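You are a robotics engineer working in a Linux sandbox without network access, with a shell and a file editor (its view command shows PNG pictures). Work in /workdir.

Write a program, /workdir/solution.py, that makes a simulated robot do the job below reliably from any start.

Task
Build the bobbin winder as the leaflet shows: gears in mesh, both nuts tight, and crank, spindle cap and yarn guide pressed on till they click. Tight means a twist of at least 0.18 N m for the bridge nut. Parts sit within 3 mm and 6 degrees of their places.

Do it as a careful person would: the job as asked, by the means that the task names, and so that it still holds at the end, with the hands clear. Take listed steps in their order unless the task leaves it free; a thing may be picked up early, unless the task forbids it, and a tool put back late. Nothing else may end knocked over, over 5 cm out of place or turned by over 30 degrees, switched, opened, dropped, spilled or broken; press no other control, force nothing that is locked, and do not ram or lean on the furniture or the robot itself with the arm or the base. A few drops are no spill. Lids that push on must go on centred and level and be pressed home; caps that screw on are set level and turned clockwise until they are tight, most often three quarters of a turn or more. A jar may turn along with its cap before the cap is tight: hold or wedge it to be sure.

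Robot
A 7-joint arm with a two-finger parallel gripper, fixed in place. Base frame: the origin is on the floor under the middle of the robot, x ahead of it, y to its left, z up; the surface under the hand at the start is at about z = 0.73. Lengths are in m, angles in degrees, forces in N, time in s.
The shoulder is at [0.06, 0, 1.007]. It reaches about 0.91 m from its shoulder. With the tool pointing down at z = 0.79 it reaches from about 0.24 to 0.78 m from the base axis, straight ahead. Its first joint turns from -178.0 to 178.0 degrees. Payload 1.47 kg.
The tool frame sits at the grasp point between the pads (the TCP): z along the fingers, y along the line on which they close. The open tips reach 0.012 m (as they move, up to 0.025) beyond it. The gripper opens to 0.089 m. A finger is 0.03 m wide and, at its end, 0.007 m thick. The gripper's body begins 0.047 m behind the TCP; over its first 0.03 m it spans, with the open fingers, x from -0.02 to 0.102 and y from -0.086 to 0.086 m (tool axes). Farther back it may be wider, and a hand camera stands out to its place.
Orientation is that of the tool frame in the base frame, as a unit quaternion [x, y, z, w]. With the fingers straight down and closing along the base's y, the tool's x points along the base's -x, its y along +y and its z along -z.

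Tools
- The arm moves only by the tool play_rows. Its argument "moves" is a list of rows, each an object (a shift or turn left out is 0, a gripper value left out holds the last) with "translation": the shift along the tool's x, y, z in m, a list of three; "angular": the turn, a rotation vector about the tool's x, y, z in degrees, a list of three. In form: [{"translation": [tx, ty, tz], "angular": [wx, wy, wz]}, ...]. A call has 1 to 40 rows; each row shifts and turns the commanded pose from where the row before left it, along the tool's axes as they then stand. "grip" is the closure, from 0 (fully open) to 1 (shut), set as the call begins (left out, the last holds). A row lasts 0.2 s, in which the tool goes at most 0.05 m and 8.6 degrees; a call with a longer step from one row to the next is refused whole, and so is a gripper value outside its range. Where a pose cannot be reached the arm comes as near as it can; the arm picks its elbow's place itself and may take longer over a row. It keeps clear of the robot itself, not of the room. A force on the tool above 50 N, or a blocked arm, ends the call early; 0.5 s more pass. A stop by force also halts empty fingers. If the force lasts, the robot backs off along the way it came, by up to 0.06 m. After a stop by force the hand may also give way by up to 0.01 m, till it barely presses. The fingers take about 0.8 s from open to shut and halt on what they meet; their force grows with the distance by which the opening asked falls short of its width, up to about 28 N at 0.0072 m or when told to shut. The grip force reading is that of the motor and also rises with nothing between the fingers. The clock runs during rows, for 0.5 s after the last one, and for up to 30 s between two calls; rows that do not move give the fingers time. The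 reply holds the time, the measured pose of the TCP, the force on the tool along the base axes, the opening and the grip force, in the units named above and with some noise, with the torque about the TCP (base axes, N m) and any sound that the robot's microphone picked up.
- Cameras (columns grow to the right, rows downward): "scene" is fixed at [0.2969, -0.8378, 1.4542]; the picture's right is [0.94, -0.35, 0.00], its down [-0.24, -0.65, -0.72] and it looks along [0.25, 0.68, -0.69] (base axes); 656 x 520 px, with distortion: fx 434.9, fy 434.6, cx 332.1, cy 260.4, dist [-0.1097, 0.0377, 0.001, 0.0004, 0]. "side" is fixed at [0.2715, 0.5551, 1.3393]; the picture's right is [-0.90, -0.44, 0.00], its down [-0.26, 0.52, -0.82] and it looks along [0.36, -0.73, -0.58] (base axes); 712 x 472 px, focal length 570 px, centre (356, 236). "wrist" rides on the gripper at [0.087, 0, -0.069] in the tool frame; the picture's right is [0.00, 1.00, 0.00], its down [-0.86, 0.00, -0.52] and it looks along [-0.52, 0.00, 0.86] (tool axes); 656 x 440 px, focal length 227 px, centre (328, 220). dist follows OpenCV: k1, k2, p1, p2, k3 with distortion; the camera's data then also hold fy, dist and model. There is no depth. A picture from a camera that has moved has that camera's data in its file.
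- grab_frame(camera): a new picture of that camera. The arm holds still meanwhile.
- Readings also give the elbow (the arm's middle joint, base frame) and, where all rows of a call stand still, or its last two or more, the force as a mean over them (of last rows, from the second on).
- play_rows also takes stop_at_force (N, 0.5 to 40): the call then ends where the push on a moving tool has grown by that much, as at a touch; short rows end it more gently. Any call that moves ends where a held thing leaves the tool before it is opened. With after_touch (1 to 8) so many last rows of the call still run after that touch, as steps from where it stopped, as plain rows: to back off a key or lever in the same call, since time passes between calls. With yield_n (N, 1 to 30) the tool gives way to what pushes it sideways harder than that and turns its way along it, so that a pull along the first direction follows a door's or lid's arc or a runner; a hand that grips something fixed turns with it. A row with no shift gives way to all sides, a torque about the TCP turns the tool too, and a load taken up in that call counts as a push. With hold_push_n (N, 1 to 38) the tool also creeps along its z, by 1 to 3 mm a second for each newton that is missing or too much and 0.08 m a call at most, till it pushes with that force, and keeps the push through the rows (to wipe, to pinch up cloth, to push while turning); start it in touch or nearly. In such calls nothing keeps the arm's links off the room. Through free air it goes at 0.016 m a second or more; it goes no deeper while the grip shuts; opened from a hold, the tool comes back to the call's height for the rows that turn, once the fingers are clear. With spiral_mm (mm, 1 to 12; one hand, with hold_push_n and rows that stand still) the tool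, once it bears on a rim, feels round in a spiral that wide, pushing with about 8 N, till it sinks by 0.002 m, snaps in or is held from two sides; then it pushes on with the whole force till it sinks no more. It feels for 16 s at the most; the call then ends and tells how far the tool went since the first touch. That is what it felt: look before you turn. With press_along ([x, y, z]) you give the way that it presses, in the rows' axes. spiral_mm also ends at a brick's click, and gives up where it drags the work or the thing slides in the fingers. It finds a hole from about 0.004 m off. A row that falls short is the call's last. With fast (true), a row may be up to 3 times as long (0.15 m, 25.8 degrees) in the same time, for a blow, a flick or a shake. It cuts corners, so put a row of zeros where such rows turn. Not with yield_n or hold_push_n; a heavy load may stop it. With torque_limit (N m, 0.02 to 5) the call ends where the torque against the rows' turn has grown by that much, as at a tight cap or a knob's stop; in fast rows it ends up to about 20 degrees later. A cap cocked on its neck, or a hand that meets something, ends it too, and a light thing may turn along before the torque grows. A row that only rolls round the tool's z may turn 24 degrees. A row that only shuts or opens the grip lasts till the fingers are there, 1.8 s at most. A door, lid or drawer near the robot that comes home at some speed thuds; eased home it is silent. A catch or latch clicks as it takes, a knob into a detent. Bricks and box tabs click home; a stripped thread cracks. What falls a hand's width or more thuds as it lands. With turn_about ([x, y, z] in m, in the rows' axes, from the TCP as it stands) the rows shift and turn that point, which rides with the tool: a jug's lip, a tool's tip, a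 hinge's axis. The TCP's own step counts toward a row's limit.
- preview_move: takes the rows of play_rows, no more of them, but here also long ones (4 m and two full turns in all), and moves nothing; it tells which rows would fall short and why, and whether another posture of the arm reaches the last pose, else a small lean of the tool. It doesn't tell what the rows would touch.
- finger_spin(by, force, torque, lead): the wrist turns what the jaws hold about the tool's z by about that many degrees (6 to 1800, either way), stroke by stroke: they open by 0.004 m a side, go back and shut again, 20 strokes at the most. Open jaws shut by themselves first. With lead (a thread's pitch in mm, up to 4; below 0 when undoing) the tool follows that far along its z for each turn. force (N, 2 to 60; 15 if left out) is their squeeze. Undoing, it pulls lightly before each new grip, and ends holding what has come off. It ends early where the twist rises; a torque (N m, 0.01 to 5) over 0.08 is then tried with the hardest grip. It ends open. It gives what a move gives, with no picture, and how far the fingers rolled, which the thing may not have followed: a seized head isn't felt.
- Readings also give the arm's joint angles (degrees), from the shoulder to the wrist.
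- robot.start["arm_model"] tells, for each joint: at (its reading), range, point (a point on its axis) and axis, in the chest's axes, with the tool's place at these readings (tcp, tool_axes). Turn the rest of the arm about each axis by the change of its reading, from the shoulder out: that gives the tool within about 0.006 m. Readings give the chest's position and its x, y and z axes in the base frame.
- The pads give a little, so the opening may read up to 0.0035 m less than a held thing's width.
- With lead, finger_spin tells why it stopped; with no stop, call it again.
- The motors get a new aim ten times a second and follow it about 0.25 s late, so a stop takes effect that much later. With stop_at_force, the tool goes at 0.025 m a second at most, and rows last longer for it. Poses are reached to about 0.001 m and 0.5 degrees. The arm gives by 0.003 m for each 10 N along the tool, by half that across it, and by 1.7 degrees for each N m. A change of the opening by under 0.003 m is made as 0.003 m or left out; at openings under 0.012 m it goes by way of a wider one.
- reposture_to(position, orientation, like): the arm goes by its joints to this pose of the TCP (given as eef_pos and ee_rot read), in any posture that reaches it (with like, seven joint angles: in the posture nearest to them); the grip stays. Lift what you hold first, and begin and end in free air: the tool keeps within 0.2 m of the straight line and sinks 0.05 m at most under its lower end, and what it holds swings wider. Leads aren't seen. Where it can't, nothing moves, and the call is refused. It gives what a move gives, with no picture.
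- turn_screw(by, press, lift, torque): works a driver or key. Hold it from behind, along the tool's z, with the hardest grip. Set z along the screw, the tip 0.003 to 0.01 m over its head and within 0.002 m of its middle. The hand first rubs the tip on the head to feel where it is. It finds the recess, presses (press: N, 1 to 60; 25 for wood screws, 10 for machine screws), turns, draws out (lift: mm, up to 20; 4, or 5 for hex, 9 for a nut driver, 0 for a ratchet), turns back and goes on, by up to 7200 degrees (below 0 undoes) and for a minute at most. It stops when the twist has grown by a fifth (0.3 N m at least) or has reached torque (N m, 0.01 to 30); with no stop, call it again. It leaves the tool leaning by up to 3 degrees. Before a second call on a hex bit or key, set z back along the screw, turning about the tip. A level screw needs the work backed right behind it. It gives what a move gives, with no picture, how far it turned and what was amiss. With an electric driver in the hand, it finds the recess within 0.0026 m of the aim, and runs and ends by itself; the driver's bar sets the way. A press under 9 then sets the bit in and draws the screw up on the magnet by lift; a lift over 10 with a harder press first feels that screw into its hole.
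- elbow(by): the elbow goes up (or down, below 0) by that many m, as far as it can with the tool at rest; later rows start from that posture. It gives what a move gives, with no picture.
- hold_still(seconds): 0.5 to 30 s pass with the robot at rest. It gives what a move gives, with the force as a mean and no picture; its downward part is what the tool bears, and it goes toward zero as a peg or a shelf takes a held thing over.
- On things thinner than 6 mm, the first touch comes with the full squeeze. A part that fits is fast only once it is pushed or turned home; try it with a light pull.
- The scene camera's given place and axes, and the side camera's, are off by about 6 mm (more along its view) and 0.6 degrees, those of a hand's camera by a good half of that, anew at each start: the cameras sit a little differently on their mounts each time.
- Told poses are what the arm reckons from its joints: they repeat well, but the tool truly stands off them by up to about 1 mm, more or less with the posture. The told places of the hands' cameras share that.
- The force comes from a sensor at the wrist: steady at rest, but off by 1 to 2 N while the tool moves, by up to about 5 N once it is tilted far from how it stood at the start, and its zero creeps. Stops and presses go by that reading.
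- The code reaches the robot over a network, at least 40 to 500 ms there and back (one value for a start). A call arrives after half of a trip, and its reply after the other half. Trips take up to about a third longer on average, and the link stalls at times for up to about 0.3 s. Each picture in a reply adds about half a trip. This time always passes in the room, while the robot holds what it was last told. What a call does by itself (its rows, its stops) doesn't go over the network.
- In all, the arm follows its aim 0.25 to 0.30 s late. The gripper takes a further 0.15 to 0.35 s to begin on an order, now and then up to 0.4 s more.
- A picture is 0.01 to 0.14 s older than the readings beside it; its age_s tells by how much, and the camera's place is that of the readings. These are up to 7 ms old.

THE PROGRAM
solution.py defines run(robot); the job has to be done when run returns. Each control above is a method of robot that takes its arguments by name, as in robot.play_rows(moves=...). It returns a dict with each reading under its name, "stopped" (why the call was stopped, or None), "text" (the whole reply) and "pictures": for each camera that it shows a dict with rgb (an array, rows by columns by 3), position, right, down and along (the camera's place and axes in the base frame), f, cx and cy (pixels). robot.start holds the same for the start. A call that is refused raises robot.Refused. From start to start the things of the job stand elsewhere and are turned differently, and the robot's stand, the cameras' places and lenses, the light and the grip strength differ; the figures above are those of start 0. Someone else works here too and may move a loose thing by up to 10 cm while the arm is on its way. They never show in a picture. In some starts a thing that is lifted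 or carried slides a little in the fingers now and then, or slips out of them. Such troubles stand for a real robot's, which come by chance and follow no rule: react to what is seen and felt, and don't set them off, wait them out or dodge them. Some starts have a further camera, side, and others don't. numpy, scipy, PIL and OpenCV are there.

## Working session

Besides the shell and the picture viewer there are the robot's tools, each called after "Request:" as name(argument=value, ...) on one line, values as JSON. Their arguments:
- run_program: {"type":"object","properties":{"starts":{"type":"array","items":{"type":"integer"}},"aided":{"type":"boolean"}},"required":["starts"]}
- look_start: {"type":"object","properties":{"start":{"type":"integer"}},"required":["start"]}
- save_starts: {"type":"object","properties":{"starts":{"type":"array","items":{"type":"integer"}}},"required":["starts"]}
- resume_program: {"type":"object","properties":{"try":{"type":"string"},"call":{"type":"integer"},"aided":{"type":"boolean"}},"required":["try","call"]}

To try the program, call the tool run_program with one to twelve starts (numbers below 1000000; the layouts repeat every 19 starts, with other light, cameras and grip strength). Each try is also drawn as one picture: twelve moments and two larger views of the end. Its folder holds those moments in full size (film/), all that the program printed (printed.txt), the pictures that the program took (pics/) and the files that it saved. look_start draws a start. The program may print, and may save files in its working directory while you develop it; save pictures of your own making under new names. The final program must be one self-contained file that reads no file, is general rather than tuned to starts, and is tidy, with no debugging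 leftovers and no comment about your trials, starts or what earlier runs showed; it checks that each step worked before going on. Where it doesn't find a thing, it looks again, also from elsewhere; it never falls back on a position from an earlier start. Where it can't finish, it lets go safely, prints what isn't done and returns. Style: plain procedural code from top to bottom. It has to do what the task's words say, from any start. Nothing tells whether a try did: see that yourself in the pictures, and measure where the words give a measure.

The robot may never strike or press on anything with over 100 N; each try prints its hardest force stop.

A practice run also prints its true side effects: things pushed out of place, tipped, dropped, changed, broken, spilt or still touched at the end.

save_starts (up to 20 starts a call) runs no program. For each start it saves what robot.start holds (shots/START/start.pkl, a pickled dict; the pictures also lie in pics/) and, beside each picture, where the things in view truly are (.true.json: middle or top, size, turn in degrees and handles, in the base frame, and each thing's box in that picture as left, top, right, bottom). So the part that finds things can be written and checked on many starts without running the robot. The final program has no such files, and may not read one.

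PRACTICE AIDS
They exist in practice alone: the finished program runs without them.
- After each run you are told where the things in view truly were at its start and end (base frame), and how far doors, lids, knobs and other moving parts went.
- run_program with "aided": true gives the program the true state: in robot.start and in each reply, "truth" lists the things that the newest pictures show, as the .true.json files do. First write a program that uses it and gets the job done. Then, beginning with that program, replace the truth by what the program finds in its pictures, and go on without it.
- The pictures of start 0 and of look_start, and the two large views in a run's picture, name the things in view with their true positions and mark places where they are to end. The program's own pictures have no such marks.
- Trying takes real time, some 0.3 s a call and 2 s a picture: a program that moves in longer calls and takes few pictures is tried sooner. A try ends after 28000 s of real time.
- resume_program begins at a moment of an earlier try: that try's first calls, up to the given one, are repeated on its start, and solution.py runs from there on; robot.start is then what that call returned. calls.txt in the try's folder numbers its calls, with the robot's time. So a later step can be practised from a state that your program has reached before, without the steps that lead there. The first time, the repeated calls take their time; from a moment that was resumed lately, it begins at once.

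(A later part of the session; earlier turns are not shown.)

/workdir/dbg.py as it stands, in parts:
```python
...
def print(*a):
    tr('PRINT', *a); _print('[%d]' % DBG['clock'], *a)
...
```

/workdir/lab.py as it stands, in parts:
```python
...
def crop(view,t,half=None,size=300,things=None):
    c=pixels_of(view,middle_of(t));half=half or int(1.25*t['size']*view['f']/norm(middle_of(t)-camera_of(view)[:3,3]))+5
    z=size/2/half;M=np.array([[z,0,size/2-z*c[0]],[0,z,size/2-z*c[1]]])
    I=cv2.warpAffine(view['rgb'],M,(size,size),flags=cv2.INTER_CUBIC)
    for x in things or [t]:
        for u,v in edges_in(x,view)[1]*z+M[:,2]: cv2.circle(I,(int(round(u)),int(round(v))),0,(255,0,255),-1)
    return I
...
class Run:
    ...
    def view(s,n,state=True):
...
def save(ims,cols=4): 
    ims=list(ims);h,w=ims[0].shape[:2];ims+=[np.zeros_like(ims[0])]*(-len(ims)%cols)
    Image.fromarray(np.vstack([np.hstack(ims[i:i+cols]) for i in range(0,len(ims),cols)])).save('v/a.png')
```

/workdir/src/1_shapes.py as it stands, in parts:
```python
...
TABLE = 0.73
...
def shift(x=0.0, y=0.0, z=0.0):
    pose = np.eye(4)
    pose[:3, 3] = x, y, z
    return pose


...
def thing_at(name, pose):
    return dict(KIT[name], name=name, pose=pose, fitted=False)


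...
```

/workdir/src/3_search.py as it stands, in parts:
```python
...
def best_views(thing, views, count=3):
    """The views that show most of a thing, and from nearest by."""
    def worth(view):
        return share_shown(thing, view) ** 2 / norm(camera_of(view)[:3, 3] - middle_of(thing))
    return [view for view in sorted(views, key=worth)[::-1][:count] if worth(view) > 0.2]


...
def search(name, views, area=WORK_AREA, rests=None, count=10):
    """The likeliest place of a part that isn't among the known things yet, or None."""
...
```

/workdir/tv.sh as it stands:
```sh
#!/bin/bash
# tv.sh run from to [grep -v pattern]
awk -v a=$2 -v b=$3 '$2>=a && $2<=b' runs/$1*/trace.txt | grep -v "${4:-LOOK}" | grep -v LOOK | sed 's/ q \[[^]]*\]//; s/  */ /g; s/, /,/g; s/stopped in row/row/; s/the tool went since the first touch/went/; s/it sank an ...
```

```bash
cd /workdir && W=150 ./tv.sh 019_start23 1060 1180 | head -75
```

```text
 570 1060.1 . play 8 p [0.5623,-0.2728,0.8154] F [3.9,0.6,1.6] Tz 0.01 o 0.0258 g 27.3 
 571 1061.9 . play 1 grip=0.62 p [0.5624,-0.2728,0.8154] F [-0.2,-1.1,1.4] Tz -0.01 o 0.0338 g 0.1 
 572 1063.2 . play 3 p [0.5593,-0.2744,0.8154] F [-0.1,-1.0,1.1] Tz 0.0 o 0.0338 g 0.0 
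 573 1065.1 . play 6 p [0.5591,-0.2745,0.8153] F [-0.3,-1.2,1.2] Tz -0.01 o 0.0338 g 0.0 
 574 1066.6 . play 1 grip=1.0 p [0.5624,-0.2726,0.8157] F [3.3,0.4,1.2] Tz -0.01 o 0.0255 g 27.8 
 575 1069.0 . play 8 p [0.5622,-0.2726,0.8155] F [2.5,0.1,3.7] Tz 0.02 o 0.0255 g 27.9 
 576 1070.6 . play 1 grip=0.62 p [0.5599,-0.2745,0.8141] F [-0.4,-0.8,1.1] Tz 0.0 o 0.0334 g 0.0 
 577 1071.9 . play 3 p [0.5632,-0.2719,0.816] F [-0.4,-0.9,1.3] Tz 0.0 o 0.0334 g 0.1 
 578 1074.7 . play 6 p [0.5632,-0.2719,0.8158] F [-0.3,-1.0,1.3] Tz 0.0 o 0.0334 g 0.1 
 579 1076.2 . play 1 grip=1.0 p [0.5623,-0.2722,0.8161] F [-2.2,-1.8,1.5] Tz -0.02 o 0.0258 g 28.0 
 580 1078.5 . play 8 p [0.5623,-0.2724,0.8159] F [-3.3,-2.7,2.9] Tz 0.02 o 0.0258 g 28.0 
 581 1080.6 . play 1 grip=0.62 p [0.5629,-0.2716,0.8146] F [-0.3,-1.2,1.2] Tz 0.0 o 0.0338 g 0.1 
 582 1082.0 . play 3 p [0.5628,-0.273,0.8169] F [-0.5,-1.0,1.2] Tz -0.01 o 0.0338 g 0.0 
 583 1083.9 . play 6 p [0.5628,-0.2725,0.8167] F [-0.4,-1.1,1.1] Tz 0.0 o 0.0338 g 0.2 
 584 1085.2 . play 1 grip=1.0 p [0.5625,-0.2729,0.817] F [-1.6,-1.4,1.5] Tz -0.02 o 0.0258 g 27.7 
 585 1087.5 . play 8 p [0.5621,-0.2727,0.8168] F [-4.6,-0.1,5.2] Tz 0.02 o 0.0258 g 27.6 
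 586 1089.2 . play 1 grip=0.62 p [0.562,-0.2726,0.8167] F [-0.2,-0.9,1.1] Tz 0.0 o 0.0334 g 0.0 
 587 1090.5 . play 3 p [0.5639,-0.2717,0.8157] F [-0.3,-0.9,1.0] Tz 0.0 o 0.0334 g 0.0 
 588 1092.5 . play 6 p [0.5637,-0.2722,0.8153] F [-0.4,-1.1,1.1] Tz 0.0 o 0.0334 g 0.1 
 589 1094.0 . play 1 grip=1.0 p [0.5626,-0.273,0.8154] F [-2.9,-2.0,1.9] Tz -0.02 o 0.0258 g 28.3 
 590 1096.3 . play 8 p [0.5619,-0.273,0.8153] F [-6.0,-1.6,4.3] Tz 0.01 o 0.0258 g 28.1 
 591 1098.0 . play 1 grip=0.62 p [0.5619,-0.2729,0.8154] F [-0.4,-1.1,1.2] Tz 0.0 o 0.0338 g 0.1 
 592 1099.3 . play 3 p [0.565,-0.2712,0.8153] F [-0.6,-1.0,1.2] Tz 0.0 o 0.0338 g 0.1 
 593 1101.3 . play 6 p [0.5648,-0.2712,0.8158] F [-0.5,-1.0,1.2] Tz 0.0 o 0.0338 g 0.1 
 594 1102.8 . play 1 grip=1.0 p [0.5627,-0.2729,0.8156] F [-3.2,-1.9,2.1] Tz -0.01 o 0.0258 g 27.7 
 595 1105.1 . play 8 p [0.5622,-0.273,0.8153] F [-5.4,-2.0,3.4] Tz 0.1 o 0.0258 g 27.8 
 596 1106.8 . play 1 grip=0.62 p [0.5622,-0.273,0.8153] F [-0.6,-1.0,1.3] Tz 0.0 o 0.0346 g 0.0 
 597 1108.7 . play 6 p [0.5642,-0.2711,0.8743] F [-0.4,-1.1,1.3] Tz 0.0 o 0.0346 g 0.1 
 597 1108.7 PRINT Beginning again: the nut isn't tight.
 597 1108.7 GET_CLEAR 
 598 1110.2 . play 4 p [0.5641,-0.2714,0.8743] F [-0.5,-1.1,1.3] Tz 0.0 o 0.0346 g 0.2 
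 599 1112.1 . play 6 p [0.5645,-0.2719,0.9242] F [-0.6,-1.0,1.3] Tz -0.01 o 0.0346 g 0.0 
 600 1113.5 . play 3 p [0.5639,-0.2714,0.9242] F [-0.5,-1.0,1.3] Tz -0.01 o 0.0346 g 0.0 
 600 1113.5 TIGHTEN 
 601 1115.9 . repo 0 p [0.5632,-0.2721,0.924] F [-0.5,-0.9,1.2] Tz -0.01 o 0.0346 g 0.1 
 602 1117.7 . play 5 p [0.5628,-0.2721,0.8413] F [-0.5,-1.1,1.3] Tz -0.01 o 0.0346 g 0.1 
 603 1120.2 . play 9 stop_a=4 p [0.5626,-0.2716,0.8163] F [-0.7,-0.9,1.3] Tz -0.01 o 0.0346 g 0.0 
 603 1120.2 FEEL_WAY -> short -0.0 (1s)
 604 1122.2 . play 6 p [0.5626,-0.2717,0.8157] F [-0.4,-1.0,1.3] Tz 0.0 o 0.0346 g 0.1 
 605 1123.5 . play 3 p [0.5635,-0.2723,0.8168] F [-0.4,-0.8,1.5] Tz 0.0 o 0.0346 g 0.0 
 606 1125.4 . play 6 p [0.5634,-0.2725,0.817] F [-0.5,-1.0,1.3] Tz 0.0 o 0.0346 g 0.1 
 607 1127.0 . play 1 grip=1.0 p [0.5626,-0.2729,0.8169] F [-3.0,-1.9,1.8] Tz -0.1 o 0.0255 g 28.1 
 608 1129.3 . play 8 p [0.5632,-0.2711,0.8162] F [-3.0,0.7,2.7] Tz 0.17 o 0.0258 g 27.8 
 609 1130.9 . play 1 grip=0.62 p [0.5632,-0.2727,0.816] F [-0.6,-0.9,1.3] Tz 0.0 o 0.0346 g 0.0 
 610 1132.6 . play 5 p [0.5631,-0.2729,0.8161] F [-0.6,-0.9,1.4] Tz -0.01 o 0.0346 g 0.0 
 611 1134.1 . play 1 grip=1.0 p [0.5625,-0.2731,0.8152] F [-3.8,-1.1,2.0] Tz -0.13 o 0.0258 g 28.0 
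 612 1136.0 . play 6 p [0.5631,-0.2716,0.815] F [-3.4,-0.1,2.3] Tz 0.17 o 0.0258 g 28.3 
 613 1137.3 . play 1 grip=0.62 p [0.5633,-0.2728,0.8151] F [-0.6,-0.9,1.4] Tz 0.0 o 0.035 g 0.0 
 614 1139.2 . play 6 p [0.563,-0.2724,0.875] F [-0.6,-1.0,1.1] Tz -0.01 o 0.035 g 0.1 
 614 1139.2 PRINT Beginning again: the nut isn't tight.
 614 1139.2 GET_CLEAR 
 615 1140.7 . play 4 p [0.563,-0.2723,0.8748] F [-0.6,-0.9,1.1] Tz 0.0 o 0.035 g 0.2 
 616 1142.7 . play 6 p [0.563,-0.2729,0.9255] F [-0.6,-0.9,1.3] Tz -0.01 o 0.035 g 0.0 
 617 1144.0 . play 3 p [0.5628,-0.2713,0.9242] F [-0.7,-0.9,1.4] Tz -0.01 o 0.035 g 0.0 
 617 1144.0 TIGHTEN 
 618 1146.5 . repo 0 p [0.5633,-0.2726,0.9239] F [-0.6,-0.8,1.4] Tz -0.01 o 0.035 g 0.0 
 619 1148.2 . play 5 p [0.5627,-0.2713,0.8413] F [-0.6,-0.9,1.3] Tz 0.0 o 0.035 g 0.1 
 620 1150.7 . play 9 stop_a=4 p [0.563,-0.2718,0.8166] F [-0.7,-1.1,1.4] Tz 0.0 o 0.035 g 0.1 
 620 1150.7 FEEL_WAY -> short 0.3 (1s)
 621 1152.8 . play 6 p [0.563,-0.2718,0.8167] F [-0.8,-0.9,1.4] Tz 0.0 o 0.035 g 0.1 
 622 1154.7 . play 6 p [0.5628,-0.272,0.8167] F [-0.6,-0.8,1.4] Tz 0.0 o 0.035 g 0.0 
 623 1156.2 . play 1 grip=1.0 p [0.5624,-0.2724,0.8164] F [-1.7,-1.3,1.5] Tz -0.04 o 0.0258 g 27.5 
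 624 1158.5 . play 8 p [0.5631,-0.2714,0.8156] F [-3.6,0.0,2.4] Tz 0.08 o 0.0258 g 28.5 
 625 1159.8 . play 1 grip=0.62 p [0.5637,-0.2723,0.8156] F [-0.7,-0.8,1.3] Tz 0.0 o 0.0346 g 0.0 
 626 1161.2 . play 3 p [0.5622,-0.2718,0.8164] F [-0.7,-0.9,1.2] Tz 0.0 o 0.0346 g 0.0 
 627 1162.9 . play 5 p [0.5622,-0.2721,0.8164] F [-0.6,-1.0,1.2] Tz -0.01 o 0.0346 g 0.1 
 628 1164.2 . play 1 grip=1.0 p [0.5622,-0.272,0.8163] F [-1.6,-0.4,2.3] Tz -0.1 o 0.0258 g 27.7 
 629 1166.1 . play 6 p [0.5625,-0.272,0.8156] F [-1.2,-0.7,4.0] Tz 0.19 o 0.0258 g 28.0 
 630 1167.4 . play 1 grip=0.62 p [0.5621,-0.2719,0.815] F [-0.5,-1.1,1.0] Tz 0.0 o 0.0346 g 0.0 
 631 1168.7 . play 3 p [0.5632,-0.2725,0.8159] F [-0.6,-1.0,1.3] Tz 0.0 o 0.0346 g 0.1 
 632 1170.4 . play 5 p [0.5632,-0.2722,0.8162] F [-0.5,-0.8,1.2] Tz 0.0 o 0.0346 g 0.0 
 633 1171.9 . play 1 grip=1.0 p [0.5625,-0.2729,0.8165] F [-1.8,-2.8,1.3] Tz 0.0 o 0.0258 g 27.9 
 634 1173.8 . play 6 p [0.5629,-0.2717,0.8156] F [-2.0,-0.9,1.1] Tz 0.18 o 0.0258 g 28.1 
 635 1175.2 . play 1 grip=0.62 p [0.5639,-0.2722,0.8155] F [-0.4,-1.0,1.2] Tz 0.0 o 0.0334 g 0.1 
 636 1177.1 . play 6 p [0.5629,-0.2719,0.876] F [-0.6,-1.0,1.0] Tz -0.01 o 0.0334 g 0.1 
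```

```bash
cd /workdir && W=150 ./tv.sh 019_start23 530 590 | head -40; for s in 19 20 21 22 23 24; do echo -n "$s: "; grep -E "Tz 0\.(1|2|3)" runs/019_start$s/trace.txt | grep -v "grip=" | awk '{for(i=1;i<=NF;i++) if($i=="Tz") printf "%s:%s ", $1,$(i+1)}'; echo; done
```

```text
 289 532.0 . play 14 p [0.5631,-0.0548,0.8164] F [-0.3,-0.8,0.8] Tz 0.01 o 0.0334 g 0.1 
 290 533.3 . play 1 grip=1.0 p [0.5625,-0.0555,0.8168] F [-2.6,-1.6,1.4] Tz -0.02 o 0.0258 g 27.7 
 291 538.4 . play 22 p [0.5625,-0.0549,0.816] F [-3.4,0.2,3.6] Tz 0.02 o 0.0258 g 27.9 
 292 540.1 . play 1 grip=0.62 p [0.5625,-0.0549,0.816] F [-0.4,-0.8,0.9] Tz 0.0 o 0.0334 g 0.0 
 293 543.7 . play 14 p [0.5629,-0.0552,0.8155] F [-0.3,-0.9,0.9] Tz 0.0 o 0.0334 g 0.0 
 294 545.2 . play 1 grip=1.0 p [0.5625,-0.0556,0.8151] F [-1.5,-1.3,1.1] Tz 0.02 o 0.0258 g 28.0 
 295 550.3 . play 22 p [0.5625,-0.055,0.8143] F [-3.0,0.5,1.5] Tz 0.03 o 0.0258 g 28.0 
 296 551.6 . play 1 grip=0.62 p [0.5625,-0.0551,0.8143] F [-0.2,-0.7,0.8] Tz 0.0 o 0.0346 g 0.2 
 297 552.9 . play 3 p [0.5635,-0.0555,0.8158] F [-0.4,-0.9,0.9] Tz 0.0 o 0.0346 g 0.0 
 298 556.5 . play 14 p [0.5635,-0.0552,0.816] F [-0.3,-0.9,0.8] Tz 0.0 o 0.0346 g 0.0 
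 299 557.8 . play 1 grip=1.0 p [0.5629,-0.0556,0.8159] F [-2.5,-1.6,1.4] Tz 0.0 o 0.0258 g 28.0 
 300 562.9 . play 22 p [0.5628,-0.0549,0.8152] F [-3.6,0.3,1.4] Tz 0.03 o 0.0258 g 28.0 
 301 564.6 . play 1 grip=0.62 p [0.5636,-0.0555,0.8152] F [-0.3,-0.7,0.9] Tz 0.0 o 0.0338 g 0.1 
 302 565.9 . play 3 p [0.5626,-0.0546,0.8162] F [-0.2,-0.7,0.9] Tz 0.0 o 0.0338 g 0.0 
 303 569.4 . play 14 p [0.5629,-0.0549,0.8163] F [-0.3,-0.7,0.9] Tz 0.0 o 0.0338 g 0.0 
 304 570.9 . play 1 grip=1.0 p [0.5624,-0.0551,0.816] F [-1.8,-1.1,1.1] Tz 0.01 o 0.0258 g 28.1 
 305 576.0 . play 22 p [0.5625,-0.055,0.8156] F [-0.5,-0.3,0.9] Tz 0.12 o 0.0255 g 27.3 
 306 577.3 . play 1 grip=0.62 p [0.5624,-0.0549,0.8156] F [-0.3,-0.7,0.8] Tz 0.0 o 0.0338 g 0.1 
 307 578.7 . play 3 p [0.5636,-0.055,0.8156] F [-0.2,-0.6,1.0] Tz 0.0 o 0.0338 g 0.1 
 308 580.4 . play 5 p [0.5636,-0.0547,0.8155] F [-0.2,-0.9,1.0] Tz 0.0 o 0.0338 g 0.1 
 309 581.7 . play 1 grip=1.0 p [0.5623,-0.0554,0.8155] F [-4.7,-0.7,3.4] Tz -0.07 o 0.0255 g 28.1 
 310 583.6 . play 6 p [0.5631,-0.0544,0.8151] F [-3.4,0.1,1.2] Tz 0.19 o 0.0255 g 28.1 
 311 584.9 . play 1 grip=0.62 p [0.5638,-0.055,0.8148] F [-0.4,-0.7,0.9] Tz 0.0 o 0.0338 g 0.1 
 312 587.0 . play 7 p [0.5635,-0.0557,0.8753] F [-0.1,-0.7,0.8] Tz 0.0 o 0.0338 g 0.0 
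 312 587.0 TIGHTEN -> None (217s)
 312 587.0 DO_STEP -> True (262s)
 312 587.0 DO_STEP nut
 312 587.0 CHOOSE_PART -> (array([ 0.5885,-0.6793,0.736 ]),'az -45 tilt 45',0.04,array([ 0.4076,-0.27 ])) (39s)
19: 282:0.13 287:0.22 477:0.18 487:0.1 497:0.15 502:0.1 514:0.16 519:0.19 
20: 136:0.15 140:0.12 142:0.24 148:0.2 154:0.23 187:0.11 332:0.1 337:0.18 546:0.11 551:0.1 556:0.11 561:0.12 573:0.22 
21: 285:0.21 493:0.15 498:0.17 510:0.2 515:0.18 527:0.21 635:0.15 636:0.16 638:0.13 639:0.14 640:0.15 642:0.14 643:0.13 834:0.17 835:0.22 837:0.19 839:0.16 840:0.24 843:0.17 844:0.19 
22: 
23: 305:0.12 310:0.19 332:0.1 336:0.1 595:0.1 608:0.17 612:0.17 629:0.19 634:0.18 646:0.19 651:0.17 663:0.18 668:0.14 680:0.12 685:0.13 697:0.19 702:0.16 713:0.22 952:0.1 1059:0.11 1060:0.12 1062:0.11 1063:0.12 1064:0.15 1066:0.11 1068:0.12 
24: 290:0.23 566:0.19 571:0.19 
```

```bash
cd /workdir && cat > solution.py <<'EOF'
import numpy as np
S={"translation":[0,0,0],"angular":[0,0,0]}
def run(robot):
    def show(tag,r,look=True):
        y=''
        if look:
            T=[t for t in robot.grab_frame(camera='wrist')['truth'] if t['name']=='bridge nut' and t['centre'][2]>0.78]
            y=[(t['yaw'],t['centre'][2]) for t in T]
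        extra=[l for l in r['text'].split('\n') if l.split(':')[0] not in ('clock','eef_pos','ee_rot','force','wrist_torque','opening','grip_force','joint angles','elbow','chest position','chest axes','mean force')]
        print(tag,r['eef_pos'],r['force'],'Tz',r['wrist_torque'][2],'o',r['opening'],'q7',r['joint angles'][6],y,r['stopped'],extra[-1][:260] if extra and 'spin' in tag else '')
    def roll(a,rate,**k):
        n=int(abs(a)/rate-1e-6)+1
        return robot.play_rows(moves=[dict(S,angular=[0,0,a/n])]*n+[S],**k)
    def grip(g): return robot.play_rows(moves=[S],grip=g)
    show('grip',grip(1))
    show('r',roll(150,12))
    for i in range(10): show('r10',roll(10,5))
    show('open',grip(.62));show('back',roll(-200,20),False)
    for lim in (.19,.22,.25,.28,.32):
        r=grip(1);show('grip',r)
        show('lim%.2f'%lim,roll(20,2,torque_limit=lim-r['wrist_torque'][2]))
        show('open',grip(.62))
    for t in (.2,.3):
        show('spin',robot.finger_spin(by=40,force=28,torque=t,lead=1))
EOF
```

```text
(no output)
```

Request:
resume_program(try="019_start23", call=303, aided=true)

```text
start 23: the program ran to its end; ended at 655 s after 61 calls; force stops 0; side effects: none; picture: runs/020_start23/film.png
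truly, at the start (base frame, m): spindle gear middle [0.515, 0.126, 0.8], turned 55.0 degrees; double gear middle [0.663, 0.055, 0.748], turned 24.0 degrees; large gear middle [0.338, 0.094, 0.768], turned 24.0 degrees; spacer middle [0.772, 0.056, 0.749], turned -17.0 degrees; spacer middle [0.683, 0.247, 0.749], turned -13.0 degrees; bridge middle [0.732, -0.139, 0.735], turned -97.0 degrees; drive collar middle [0.419, -0.548, 0.736], turned -107.0 degrees; wooden bobbin middle [0.635, -0.577, 0.763], turned -110.0 degrees; tension disc middle [0.773, -0.438, 0.734], turned 133.0 degrees; tension weight middle [0.35, -0.522, 0.739], turned 52.0 degrees; bridge nut middle [0.414, -0.125, 0.736], turned -134.0 degrees; bridge nut middle [0.589, -0.679, 0.736], turned 161.0 degrees; crank middle [0.531, -0.417, 0.741], turned 22.0 degrees; spindle cap middle [0.317, -0.339, 0.739], turned 150.0 degrees; yarn guide middle [0.71, -0.326, 0.738], turned 50.0 degrees; winder base middle [0.563, -0.19, 0.766], turned -90.0 degrees
truly, at the end (base frame, m): spindle gear middle [0.563, -0.23, 0.81], turned 15.0 degrees; double gear middle [0.562, -0.178, 0.758], turned -9.0 degrees; large gear middle [0.562, -0.118, 0.778], turned -8.0 degrees; spacer middle [0.563, -0.272, 0.759], turned 42.0 degrees; spacer middle [0.563, -0.054, 0.759], turned 62.0 degrees; bridge middle [0.563, -0.162, 0.783], turned -90.0 degrees; drive collar middle [0.419, -0.548, 0.736], turned -107.0 degrees; wooden bobbin middle [0.635, -0.577, 0.763], turned -110.0 degrees; tension disc middle [0.773, -0.438, 0.734], turned 133.0 degrees; tension weight middle [0.35, -0.522, 0.739], turned 52.0 degrees; bridge nut middle [0.563, -0.055, 0.794], turned -118.0 degrees; bridge nut middle [0.589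, -0.679, 0.736], turned 161.0 degrees; crank middle [0.531, -0.417, 0.741], turned 22.0 degrees; spindle cap middle [0.317, -0.339, 0.739], turned 150.0 degrees; yarn guide middle [0.71, -0.326, 0.738], turned 50.0 degrees; winder base middle [0.563, -0.19, 0.766], turned -90.0 degrees
.15 o 0.0258 q7 121.3 [(-116.0, 0.794)] None 
open [0.5627, -0.0545, 0.8155] [-0.2, -0.6, 1.0] Tz 0.01 o 0.0334 q7 121.6 [(-116.0, 0.794)] None 
back [0.563, -0.0548, 0.8158] [-0.4, -0.6, 0.8] Tz 0.0 o 0.0334 q7 -67.8  None 
grip [0.5626, -0.0546, 0.8158] [-3.4, 0.2, 2.5] Tz 0.03 o 0.0258 q7 -67.8 [(-116.0, 0.794)] None 
lim0.19 [0.5625, -0.0546, 0.8158] [-0.8, 0.0, 1.1] Tz -0.17 o 0.0258 q7 -67.0 [(-116.0, 0.794)] stopped in row 2: the torque grew by the amount asked; the commanded pose is now the measured one 
open [0.5626, -0.0547, 0.8158] [-0.4, -0.5, 1.0] Tz 0.0 o 0.0338 q7 -67.7 [(-116.0, 0.794)] None 
grip [0.5625, -0.0547, 0.8158] [-1.1, -0.7, 2.0] Tz -0.03 o 0.0258 q7 -67.7 [(-116.0, 0.794)] None 
lim0.22 [0.5623, -0.0551, 0.8162] [-0.5, -0.2, 0.8] Tz -0.21 o 0.0258 q7 -55.7 [(-116.0, 0.794)] stopped in row 8: the torque grew by the amount asked; the commanded pose is now the measured one 
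open [0.5623, -0.0551, 0.8162] [-0.4, -0.7, 0.9] Tz 0.0 o 0.0334 q7 -55.8 [(-116.0, 0.794)] None 
grip [0.5623, -0.0551, 0.8162] [-1.3, -0.5, 1.5] Tz -0.06 o 0.0258 q7 -55.7 [(-116.0, 0.794)] None 
lim0.25 [0.5625, -0.055, 0.8162] [-0.4, -0.4, 0.7] Tz 0.15 o 0.0258 q7 -37.1 [(-117.0, 0.794)] None 
open [0.5625, -0.055, 0.8162] [-0.6, -0.6, 0.7] Tz 0.0 o 0.0334 q7 -37.1 [(-117.0, 0.794)] None 
grip [0.5625, -0.055, 0.8162] [-0.5, -0.5, 0.7] Tz 0.06 o 0.0258 q7 -37.1 [(-117.0, 0.794)] None 
lim0.28 [0.5626, -0.055, 0.8162] [-0.3, -0.6, 0.8] Tz -0.24 o 0.0258 q7 -36.0 [(-117.0, 0.794)] stopped in row 2: the torque grew by the amount asked; the commanded pose is now the measured one 
open [0.5626, -0.0549, 0.8162] [-0.4, -0.8, 0.9] Tz 0.01 o 0.0334 q7 -36.6 [(-117.0, 0.794)] None 
grip [0.5626, -0.055, 0.8163] [-0.1, -0.4, 0.9] Tz 0.03 o 0.0258 q7 -36.6 [(-117.0, 0.794)] None 
lim0.32 [0.5631, -0.0548, 0.8161] [-0.4, -0.3, 0.9] Tz -0.18 o 0.0258 q7 -26.2 [(-117.0, 0.794)] stopped in row 8: the torque grew by the amount asked; the commanded pose is now the measured one 
open [0.5631, -0.0548, 0.8161] [-0.4, -0.6, 0.8] Tz 0.0 o 0.0338 q7 -26.4 [(-117.0, 0.794)] None 
spin [0.5635, -0.055, 0.8162] [-0.4, -0.6, 0.9] Tz 0.0 o 0.0395 q7 -11.8 [(-117.0, 0.794)] the twist at the wrist rose to the torque asked for stopped: the twist at the wrist rose to the torque asked for
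spin [0.5629, -0.0552, 0.8163] [-0.4, -0.7, 0.6] Tz 0.0 o 0.0388 q7 12.2 [(-118.0, 0.794)] the twist at the wrist rose to the torque asked for stopped: the twist at the wrist rose to the torque asked for
```

```bash
cd /workdir && head -14 runs/020_start23/printed.txt | cut -c1-120
```

```text
grip [0.5625, -0.0551, 0.8158] [-1.8, -1.1, 1.1] Tz 0.01 o 0.0258 q7 -115.1 [(-77.0, 0.794)] None 
r [0.5629, -0.0552, 0.816] [-1.3, -1.2, 1.1] Tz 0.06 o 0.0258 q7 27.1 [(-115.0, 0.794)] None 
r10 [0.5627, -0.0553, 0.8159] [-2.2, -2.7, 1.4] Tz 0.2 o 0.0255 q7 36.4 [(-115.0, 0.794)] None 
r10 [0.5628, -0.0553, 0.8159] [-2.6, -3.0, 1.6] Tz 0.2 o 0.0258 q7 46.1 [(-115.0, 0.794)] None 
r10 [0.5626, -0.055, 0.8158] [-2.8, -2.7, 2.1] Tz 0.25 o 0.0258 q7 55.5 [(-115.0, 0.794)] None 
r10 [0.5626, -0.0552, 0.8159] [-2.6, -1.3, 1.5] Tz 0.18 o 0.0258 q7 64.3 [(-115.0, 0.794)] None 
r10 [0.5626, -0.0545, 0.8159] [-3.5, -0.2, 2.1] Tz 0.14 o 0.0258 q7 74.3 [(-116.0, 0.794)] None 
r10 [0.5626, -0.0547, 0.8158] [-3.3, -0.7, 1.7] Tz 0.2 o 0.0258 q7 83.5 [(-116.0, 0.794)] None 
r10 [0.5625, -0.0543, 0.8157] [0.4, 0.1, 1.0] Tz 0.19 o 0.0258 q7 92.8 [(-116.0, 0.794)] None 
r10 [0.5625, -0.0548, 0.8157] [-1.1, -1.7, 0.7] Tz 0.15 o 0.0258 q7 102.3 [(-116.0, 0.794)] None 
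r10 [0.5627, -0.0545, 0.8156] [-1.4, -0.8, 1.8] Tz 0.16 o 0.0258 q7 112.1 [(-116.0, 0.794)] None 
r10 [0.5629, -0.0544, 0.8156] [0.5, -0.7, 1.1] Tz 0.15 o 0.0258 q7 121.3 [(-116.0, 0.794)] None 
open [0.5627, -0.0545, 0.8155] [-0.2, -0.6, 1.0] Tz 0.01 o 0.0334 q7 121.6 [(-116.0, 0.794)] None 
back [0.563, -0.0548, 0.8158] [-0.4, -0.6, 0.8] Tz 0.0 o 0.0334 q7 -67.8  None 
```

```bash
cd /workdir
W=190 ./tv.sh 019_start20 1274 1316
```

```text
 749 1274.3 . play 7 p [0.585,-0.1695,0.8568] F [0.0,-0.1,-0.5] Tz -0.01 o 0.0396 g 0.0 
 750 1274.3 SITS_AT -> tension disc True rating 0.67 off [ 0. 0.2 -0.5] err [ 0.9 0.6 -0. ] tilt 0 (1s)
 750 1274.3 DO_STEP -> True (35s)
 750 1274.3 DO_STEP yarn guide
 750 1274.3 CHOOSE_PART -> (array([ 0.4197,-0.2894,0.7385]),'az -50 tilt -34',0.03,False) (1s)
 751 1276.6 . play 1 grip=0.66 p [0.5852,-0.1694,0.8568] F [0.0,0.0,-0.5] Tz -0.02 o 0.0296 g 0.1 
 752 1278.6 . repo 0 p [0.4567,-0.3356,0.8569] F [0.3,0.4,-0.2] Tz 0.03 o 0.0296 g 0.0 
 753 1279.9 . play 3 p [0.4573,-0.3348,0.8344] F [0.4,0.4,-0.2] Tz 0.03 o 0.0296 g 0.1 
 754 1279.9 IS_THERE -> yarn guide True 0.69 err [ 0. -0.5 0.5] tilt 89 (0s)
 755 1281.9 . play 6 p [0.4384,-0.3101,0.7892] F [0.4,0.2,-0.3] Tz 0.03 o 0.0296 g 0.1 
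 756 1283.2 . play 3 p [0.4374,-0.3105,0.7891] F [0.3,0.4,-0.3] Tz 0.02 o 0.0296 g 0.0 
 757 1283.2 IS_THERE -> yarn guide True 0.64 err [-0.1 -0.6 0.5] tilt 89 (0s)
 758 1284.6 . play 3 p [0.4373,-0.3097,0.7895] F [0.5,0.3,-0.1] Tz 0.04 o 0.0296 g 0.1 
 759 1287.4 . play 11 stop_a=4 p [0.4251,-0.2948,0.7606] F [0.5,0.3,-0.1] Tz 0.05 o 0.0296 g 0.0 
 759 1287.4 FEEL_WAY -> short 0.1 (1s)
 760 1288.9 . play 1 grip=1.0 p [0.4251,-0.2948,0.7606] F [0.4,0.3,-0.2] Tz 0.04 o 0.0155 g 28.2 
 761 1288.9 MARKS_IN_HAND -> yarn guide n 62 miss 0.95 err [-0. -0.5 0.5] tilt 89 (0s)
 762 1290.5 . play 4 p [0.425,-0.2945,0.7907] F [0.4,0.5,-0.5] Tz 0.05 o 0.0155 g 27.5 
 762 1290.5 THREAD_ON 
 763 1292.5 . play 2 p [0.4253,-0.2951,0.8618] F [0.5,0.3,-0.4] Tz 0.05 o 0.0155 g 28.4 
 764 1296.3 . repo 0 p [0.6302,-0.1891,0.862] F [0.3,1.9,-1.6] Tz -0.09 o 0.0155 g 27.7 
 765 1297.8 . play 4 p [0.6298,-0.1884,0.8169] F [0.2,2.0,-1.3] Tz -0.12 o 0.0155 g 28.3 
 766 1297.8 SLIDE_IN_HAND -> yarn guide [-1.3,0.0,5.8,0.0,9.0,0.0] err [-0.2 -0.4 1.3] tilt 0 (0s)
 766 1297.8 MARKS_IN_HAND -> yarn guide n 85 miss 1.29 err [2.4 3.9 0.4] tilt 0 (0s)
 767 1299.8 . play 4 p [0.6284,-0.1913,0.8072] F [0.3,1.7,-1.4] Tz -0.08 o 0.0155 g 27.9 
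 768 1301.5 . play 11 stop_a=4 p [0.6285,-0.1912,0.8018] F [0.2,1.6,-0.5] Tz -0.09 o 0.0155 g 27.6 row 5: touch
 768 1301.5 FEEL_WAY -> short 16.3 (3s)
 769 1309.1 . play 5 hold_p=8 spiral=5 p [0.6279,-0.1978,0.7886] F [0.3,1.2,-0.1] Tz -0.09 o 0.0155 g 27.7 went: [-0.0011,-0.006,-0.0131] / row 5: sank
 770 1310.4 . play 3 p [0.6276,-0.1974,0.7899] F [0.4,1.6,-1.1] Tz -0.06 o 0.0155 g 27.9 
 771 1311.5 . play 4 stop_a=4 p [0.6277,-0.1976,0.7891] F [0.1,1.7,-0.4] Tz -0.07 o 0.0155 g 28.1 row 3: touch
 771 1311.5 FEEL_WAY -> short 3.6 (2s)
 771 1311.5 LET_GO 
 772 1313.3 . play 1 grip=0.73 p [0.6277,-0.1976,0.7891] F [0.1,1.8,-0.9] Tz -0.1 o 0.0237 g 0.1 heard: thud
 773 1315.2 . play 6 p [0.6061,-0.2338,0.8316] F [0.2,1.6,-0.9] Tz -0.08 o 0.0237 g 0.1 
 774 1315.2 SITS_AT -> yarn guide True rating 0.00 off [-1.6 1.1 -0.8] err [-100.7 -120.5 37.2] tilt 89 (1s)
 774 1315.2 PRESS_HOME 
```

```bash
cd /workdir && W=190 ./tv.sh 019_start20 215 262; W=190 ./tv.sh 019_start20 1 56 | grep -v "play\|repo"
```

```text
 130 215.0 . repo 0 p [0.6115,0.0349,0.8991] F [-0.1,0.0,-0.6] Tz -0.01 o 0.0181 g 27.8 
 131 217.3 . play 4 p [0.6133,0.0296,0.8554] F [-0.2,0.0,-0.8] Tz -0.01 o 0.0181 g 27.5 
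 132 217.3 SLIDE_IN_HAND -> large gear none err [ 0.6 -0.2 0.4] tilt 0 (1s)
 133 219.7 . play 4 p [0.613,0.0329,0.8391] F [0.0,0.1,-0.3] Tz -0.01 o 0.0181 g 27.6 
 134 220.9 . play 3 p [0.6118,0.0327,0.8397] F [-0.3,-0.2,-0.8] Tz -0.01 o 0.0181 g 27.7 
 135 224.2 . play 18 stop_a=4 p [0.6126,0.0325,0.8138] F [0.3,0.1,-0.2] Tz 0.01 o 0.0181 g 27.7 row 13: touch
 135 224.2 FEEL_WAY -> short 13.3 (5s)
 136 226.6 . play 9 hold_p=3 p [0.6122,0.0328,0.8142] F [-0.6,0.3,3.3] Tz 0.15 o 0.0178 g 28.0 
 137 228.1 . play 4 p [0.6113,0.0328,0.8148] F [-0.9,0.3,0.3] Tz -0.05 o 0.0178 g 28.1 
 138 229.1 . play 8 stop_a=4 p [0.6113,0.0327,0.8148] F [-1.2,0.0,0.6] Tz -0.06 o 0.0178 g 27.7 row 2: touch
 138 229.1 FEEL_WAY -> short 14.3 (2s)
 139 231.6 . play 9 hold_p=3 p [0.6116,0.0325,0.812] F [0.5,-0.6,-0.9] Tz -0.01 o 0.0181 g 27.8 
 140 233.0 . play 4 p [0.6119,0.0326,0.8142] F [0.1,0.2,0.2] Tz 0.12 o 0.0178 g 28.3 
 141 234.1 . play 8 stop_a=4 p [0.6119,0.0326,0.8143] F [-0.1,0.3,0.7] Tz 0.09 o 0.0178 g 28.2 row 2: touch
 141 234.1 FEEL_WAY -> short 13.8 (3s)
 142 236.6 . play 9 hold_p=3 p [0.6117,0.0331,0.8143] F [-1.6,2.0,2.9] Tz 0.24 o 0.0181 g 27.8 
 143 238.0 . play 4 p [0.6116,0.0322,0.8145] F [-0.1,0.4,-0.5] Tz -0.03 o 0.0181 g 27.9 
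 144 239.2 . play 8 stop_a=4 p [0.6116,0.0324,0.814] F [0.3,0.5,-0.9] Tz -0.02 o 0.0181 g 28.0 row 3: touch
 144 239.2 FEEL_WAY -> short 13.5 (3s)
 145 241.6 . play 9 hold_p=3 p [0.6119,0.0328,0.8142] F [-0.7,0.1,2.9] Tz -0.24 o 0.0178 g 28.0 
 146 243.1 . play 4 p [0.6121,0.0329,0.8144] F [1.0,0.6,0.1] Tz 0.04 o 0.0178 g 28.3 
 147 244.2 . play 8 stop_a=4 p [0.6123,0.0327,0.8141] F [0.0,0.1,0.6] Tz 0.08 o 0.0178 g 27.8 row 3: touch
 147 244.2 FEEL_WAY -> short 13.6 (3s)
 148 246.7 . play 9 hold_p=3 p [0.6117,0.0331,0.8146] F [-1.4,1.5,3.2] Tz 0.2 o 0.0181 g 28.4 
 149 248.1 . play 4 p [0.6116,0.0324,0.8151] F [-2.3,0.4,-0.4] Tz -0.01 o 0.0181 g 27.6 
 150 249.3 . play 8 stop_a=4 p [0.6117,0.0324,0.8149] F [-0.7,0.2,-0.7] Tz -0.01 o 0.0181 g 27.8 row 3: touch
 150 249.3 FEEL_WAY -> short 14.4 (2s)
 151 251.8 . play 9 hold_p=3 p [0.6122,0.0328,0.8136] F [-1.1,0.2,2.9] Tz -0.23 o 0.0178 g 27.6 
 152 253.2 . play 4 p [0.6125,0.0328,0.8141] F [1.1,-0.1,0.5] Tz 0.05 o 0.0178 g 27.5 
 153 254.4 . play 8 stop_a=4 p [0.6126,0.0328,0.8139] F [0.9,0.1,0.9] Tz 0.08 o 0.0178 g 27.9 row 3: touch
 153 254.4 FEEL_WAY -> short 13.4 (3s)
 154 256.9 . play 9 hold_p=3 p [0.6118,0.0328,0.8147] F [0.0,1.9,1.4] Tz 0.23 o 0.0181 g 27.4 
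 155 258.3 . play 4 p [0.6114,0.0323,0.8148] F [0.2,0.2,-0.9] Tz -0.01 o 0.0181 g 28.1 
 155 258.3 PRINT Beginning again: the large gear doesn't go home.
 155 258.3 GET_CLEAR 
 156 259.8 . play 4 p [0.6114,0.0324,0.8149] F [-0.1,0.0,-0.8] Tz -0.02 o 0.0181 g 28.2 
 28 32.7 SEARCH -> base 0.64 [ 0.6186 -0.0396 0.7657] (4s)
 40 53.5 SEARCH -> leaflet 0.81 [0.8745 0.007 0.8609] (26s)
 40 53.5 SEARCH -> bridge 0.69 [ 0.7027 -0.0907 0.735 ] (6s)
 40 53.5 SEARCH -> large gear 0.60 [0.4881 0.2496 0.7685] (7s)
 40 53.5 SEARCH -> double gear 0.60 [ 1.0234 -0.3039 0.7485] (5s)
 40 53.5 SEARCH -> spindle gear 0.51 [ 0.4555 -0.0435 0.8005] (7s)
 40 53.5 SEARCH -> crank 0.54 [ 0.4497 -0.4103 0.7411] (8s)
 40 53.5 SEARCH -> yarn guide 0.70 [ 0.4197 -0.2894 0.7385] (8s)
 40 53.5 SEARCH -> bobbin 0.75 [ 0.7412 -0.4305 0.763 ] (4s)
 40 53.5 SEARCH -> spacer 0.79 [0.7433 0.0743 0.749 ] (3s)
 40 53.5 SEARCH -> spacer 0.73 [0.6427 0.411 0.749 ] (3s)
 40 53.5 SEARCH -> drive collar 0.75 [ 0.5935 -0.2695 0.736 ] (3s)
 40 53.5 SEARCH -> tension disc 0.79 [ 0.5959 -0.4474 0.7345] (3s)
 40 53.5 SEARCH -> nut 0.75 [ 0.5024 -0.1308 0.736 ] (3s)
 40 53.5 SEARCH -> nut 0.75 [ 0.8351 -0.2871 0.736 ] (5s)
 40 53.5 SEARCH -> tension weight 0.65 [ 0.6191 -0.3511 0.739 ] (4s)
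 40 53.5 SEARCH -> spindle cap 0.72 [ 0.5042 -0.3458 0.739 ] (3s)
 40 53.5 TAKE_STOCK -> ([],[-0.8,2.6,1.5,-0.3,0.3,-0.0]) (143s)
 40 53.5 PRINT Beginning again: the double gear can't be reached.
 40 53.5 GET_CLEAR 
```

```bash
cd /workdir && grep -h "SLIDE_IN_HAND" runs/019_start*/trace.txt | grep -vc "none"; grep -h "SLIDE_IN_HAND" runs/019_start*/trace.txt | wc -l; for s in 19 20 21 22 23 24; do grep -E "SLIDE_IN_HAND|MARKS_IN" runs/019_start$s/trace.txt | sed 's/  */ /g; s/, /,/g; s/_IN_HAND ->//' | awk -v s=$s '{ if ($3=="SLIDE" && $0 !~ / none /) {print s, prev; print s, $0; getline; print s, $0} else if ($3=="SLIDE") { match($0,/err \[[^]]*\]/); e=substr($0,RSTART+5,RLENGTH-6); split(e,a," "); if (a[1]^2+a[2]^2+a[3]^2>5) {print s, "MISSED?", prev; print s,"MISSED?", $0}} prev=$0}' | cut -c1-140; done
```

```text
3
101
19 MISSED?  552 949.6 MARKS crank n 190 miss 0.91 err [-2.4 -0.5 0.1] tilt 90 (0s)
19 MISSED?  558 957.9 SLIDE crank none err [-2. 1.1 0.2] tilt 90 (1s)
19 MISSED?  575 981.6 MARKS crank n 182 miss 0.89 err [-2.2 0.3 0.1] tilt 90 (0s)
19 MISSED?  580 990.2 SLIDE crank none err [-1. 1. -1.9] tilt 1 (1s)
19 MISSED?  629 1080.4 MARKS drive collar n 59 miss 0.83 err [-1.5 1.6 -1. ] tilt 0 (0s)
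19 MISSED?  634 1087.9 SLIDE drive collar none err [-2.1 0.8 -0.5] tilt 0 (0s)
20 MISSED?  132 217.3 SLIDE large gear none err [ 0.6 -0.2 0.4] tilt 0 (1s)
20 MISSED?  161 266.7 SLIDE large gear none err [-1.8 -1.4 -0.3] tilt 2 (1s)
20  761 1288.9 MARKS yarn guide n 62 miss 0.95 err [-0. -0.5 0.5] tilt 89 (0s)
20  766 1297.8 SLIDE yarn guide [-1.3,0.0,5.8,0.0,9.0,0.0] err [-0.2 -0.4 1.3] tilt 0 (0s)
20  766 1297.8 MARKS yarn guide n 85 miss 1.29 err [2.4 3.9 0.4] tilt 0 (0s)
23  217 376.9 MARKS bridge n 113 miss 0.63 err [ 0. -1.5 -0. ] tilt 0 (0s)
23  222 384.2 SLIDE bridge [0.0,0.0,3.5,0.0,0.0,0.0] err [ 0. -1.9 4. ] tilt 0 (1s)
23  222 384.2 MARKS bridge n 185 miss 0.62 err [ 0. -2. 0.5] tilt 0 (0s)
23  325 635.7 MARKS nut n 45 miss 0.43 err [-1.4 0.5 -0. ] tilt 0 (0s)
23  330 645.6 SLIDE nut [-4.2,0.0,4.2,0.0,0.0,0.0] err [-1.8 0.5 -0.1] tilt 0 (0s)
23  330 645.6 MARKS nut n 50 miss 0.57 err [-1.8 0.5 -6. ] tilt 0 (0s)
23 MISSED?  790 1442.2 MARKS crank n 168 miss 1.00 err [-1.9 -2.4 0.1] tilt 90 (0s)
23 MISSED?  795 1450.8 SLIDE crank none err [ 0.4 -0.3 2.2] tilt 0 (1s)
23 MISSED? 1056 1942.8 MARKS yarn guide n 69 miss 0.86 err [-2.8 0.3 0.5] tilt 89 (0s)
23 MISSED? 1061 1952.1 SLIDE yarn guide none err [-0.9 -1. -2.7] tilt 0 (0s)
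24 MISSED?  92 176.2 MARKS spindle gear n 181 miss 0.60 err [ 0.3 -0.3 -0.5] tilt 0 (0s)
24 MISSED?  97 183.3 SLIDE spindle gear none err [0.9 0.9 3.7] tilt 0 (1s)
```

```bash
cd /workdir && cat > t5.py <<'EOF'
from lab import *
R=Run('019_start20')
print(sorted(R.byn)[:60])
for n in sorted(R.byn):
    if 90<n<200:
        print(n,[(t['name'][:6],t['centre'],t['yaw'],t['tilt']) for t in R.byn[n]['truth'] if 'gear' in t['name'] and t['centre'][0]>.6 and t['centre'][0]<.62])
V=[R.view(n) for n in sorted(R.byn) if n<=40]
print([ (t['name'],t['centre']) for v in V for t in v['truth'] if t['name']=='double gear'][:1])
R.view(sorted(R.byn)[13])
t=thing_at('double gear',shift(1.0234,-0.3039,TABLE))
vs=best_views(t,V)
save([crop(v,t,half=80,size=330) for v in vs],3)
EOF
export OMP_NUM_THREADS=1 OPENBLAS_NUM_THREADS=1; python t5.py
```

```text
[4, 7, 10, 13, 16, 19, 22, 25, 28, 31, 34, 37, 40, 47, 50, 53, 56, 59, 62, 65, 68, 71, 75, 78, 82, 87, 93, 98, 101, 104, 109, 115, 120, 123, 127, 132, 161, 170, 173, 178, 183, 192, 197, 200, 205, 210, 216, 221, 224, 227, 232, 238, 243, 245, 248, 253, 260, 265, 267, 270]
93 [('double', [0.613, -0.028, 0.758], -102.0, 0)]
98 [('double', [0.613, -0.028, 0.758], -102.0, 0)]
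101 [('double', [0.613, -0.028, 0.758], -102.0, 0)]
104 [('double', [0.613, -0.028, 0.758], -102.0, 0)]
109 [('spindl', [0.613, -0.08, 0.86], -120.0, 0), ('double', [0.613, -0.028, 0.758], -102.0, 0)]
115 [('spindl', [0.613, -0.081, 0.81], -120.0, 0), ('double', [0.613, -0.028, 0.758], -102.0, 0)]
120 [('spindl', [0.613, -0.081, 0.81], -120.0, 0), ('double', [0.613, -0.028, 0.758], -102.0, 0)]
123 [('spindl', [0.613, -0.081, 0.81], -120.0, 0), ('double', [0.613, -0.028, 0.758], -102.0, 0)]
127 [('spindl', [0.613, -0.081, 0.81], -120.0, 0), ('double', [0.613, -0.028, 0.758], -102.0, 0)]
132 [('spindl', [0.613, -0.081, 0.81], -120.0, 0), ('double', [0.613, -0.028, 0.758], -102.0, 0), ('large ', [0.613, 0.03, 0.829], 0.0, 0)]
161 [('spindl', [0.613, -0.081, 0.81], -123.0, 0), ('double', [0.613, -0.028, 0.758], -99.0, 0)]
170 [('spindl', [0.613, -0.081, 0.81], -123.0, 0), ('double', [0.613, -0.028, 0.758], -99.0, 0)]
173 [('spindl', [0.613, -0.081, 0.81], -123.0, 0), ('double', [0.613, -0.028, 0.758], -99.0, 0)]
178 [('spindl', [0.613, -0.081, 0.81], -123.0, 0), ('double', [0.613, -0.028, 0.758], -99.0, 0)]
183 [('spindl', [0.613, -0.081, 0.81], -123.0, 0), ('double', [0.613, -0.028, 0.758], -99.0, 0), ('large ', [0.613, 0.031, 0.828], 17.0, 0)]
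192 [('spindl', [0.613, -0.08, 0.81], -125.0, 0), ('double', [0.613, -0.028, 0.758], -102.0, 0), ('large ', [0.613, 0.032, 0.778], 16.0, 0)]
197 [('spindl', [0.613, -0.08, 0.81], -125.0, 0), ('double', [0.613, -0.028, 0.758], -102.0, 0), ('large ', [0.613, 0.032, 0.778], 16.0, 0)]
[('double gear', [0.729, 0.145, 0.748])]
```

View /workdir/v/a.png

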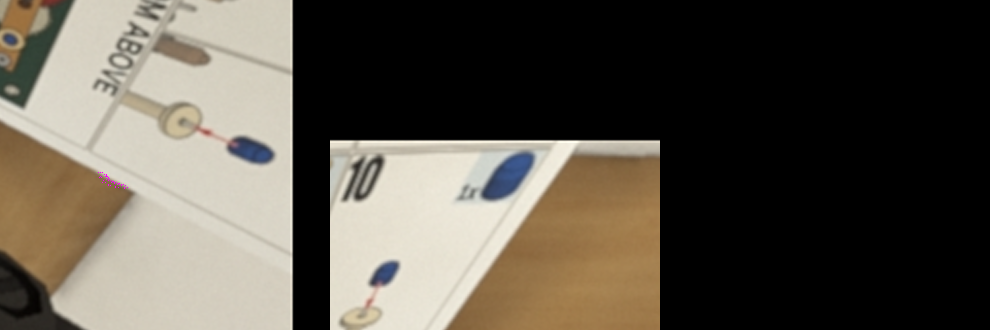

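```bash
cd /workdir && python - <<'EOF'
import re,glob,collections
D=collections.defaultdict(list)
for f in sorted(glob.glob('runs/019_start*/trace.txt')):
    cur=None
    for l in open(f):
        if 'DO_STEP' in l and '->' not in l: name=l.split('DO_STEP')[1].strip()
        if 'THREAD_ON' in l: cur=[]
        elif cur is not None:
            if 'FEEL_WAY' in l: cur.append('%.0f'%(float(l.split('short')[1].split()[0])-4))
            elif 'spiral' in l:
                m=re.search(r'touch: \[([^]]*)\]',l); cur.append('S'+(str([round(float(x)*1e3) for x in m.group(1).split(',')]).replace(' ','') if m else '?'))
            elif 'hold_p' in l: cur.append('R')
            elif 'LET_GO' in l or 'PRINT' in l: D[name].append(f[14:16]+':'+' '.join(cur)+(' !' if 'PRINT' in l else ''));cur=None
for k,v in D.items(): print(k,' | '.join(v))
EOF
```

```text
double gear 19:-0 | 20:-0 | 21:0 | 22: ! | 22:4 | 23:27 S[-1,0,0] -0 | 24:0
spindle gear 19:10 R 0 | 20:0 | 21:0 | 22:-0 | 23:0 | 24:4
large gear 19:9 R -1 | 20:9 R 10 R 10 R 10 R 10 R 10 R 9 R ! | 20:9 R 0 | 21:0 | 22:-0 | 23:28 S[-1,0,-10] -0 | 24:0
spacer 19:59 S[0,1,-59] -0 | 19:-0 | 20:-0 | 20:0 | 21:0 | 21:-0 | 22:59 S[0,-1,-59] -0 | 22:0 | 23:60 S[-1,0,-60] -0 | 23:0 | 24:0 | 24:0
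bridge 19:22 S[-1,-1,0] -0 | 20:-0 | 21:22 S[-2,-1,-2] -2 | 22:23 S[-1,-1,-23] -0 | 23:1 | 24:0
nut 19:0 | 19:-0 | 20:0 | 20:0 | 21:7 S[-5,-1,-7] -0 | 21:7 S[-2,3,-7] -0 | 22:6 S[0,0,-6] -0 | 23:7 S[-2,0,-7] 0 | 23:6 S[-2,1,-7] -0 | 24:0 | 24:-0
crank 19:9 S[-1,0,-1] -2 | 20:-0 | 21:10 S[0,4,-10] -0 | 23:-0
drive collar 19:52 S[-2,2,-63] -5 | 20:52 S[-2,-1,-62] -4 | 21:53 S[-1,3,-63] -4 | 23:53 S[-2,1,-63] -4
bobbin 19:0 | 20:0 | 21:67 S[2,0,-61] -0 | 23:67 S[-2,0,-67] 0
spindle cap 19:0 | 20:0 | 21:9 S[-1,-2,0] 0 | 23:0
tension disc 19:0 | 20:-0 | 21:27 S[1,1,-6] 21 S[0,0,-23] -2 | 23:0
yarn guide 19:1 | 20:12 S[-1,-6,-13] -0 | 21:14 S[2,3,-13] 1 | 23:-2
tension weight 19:14 S[-2,1,0] 0 | 21:12 S[1,1,0] -1 | 23:8 S[-1,0,0] -0
```

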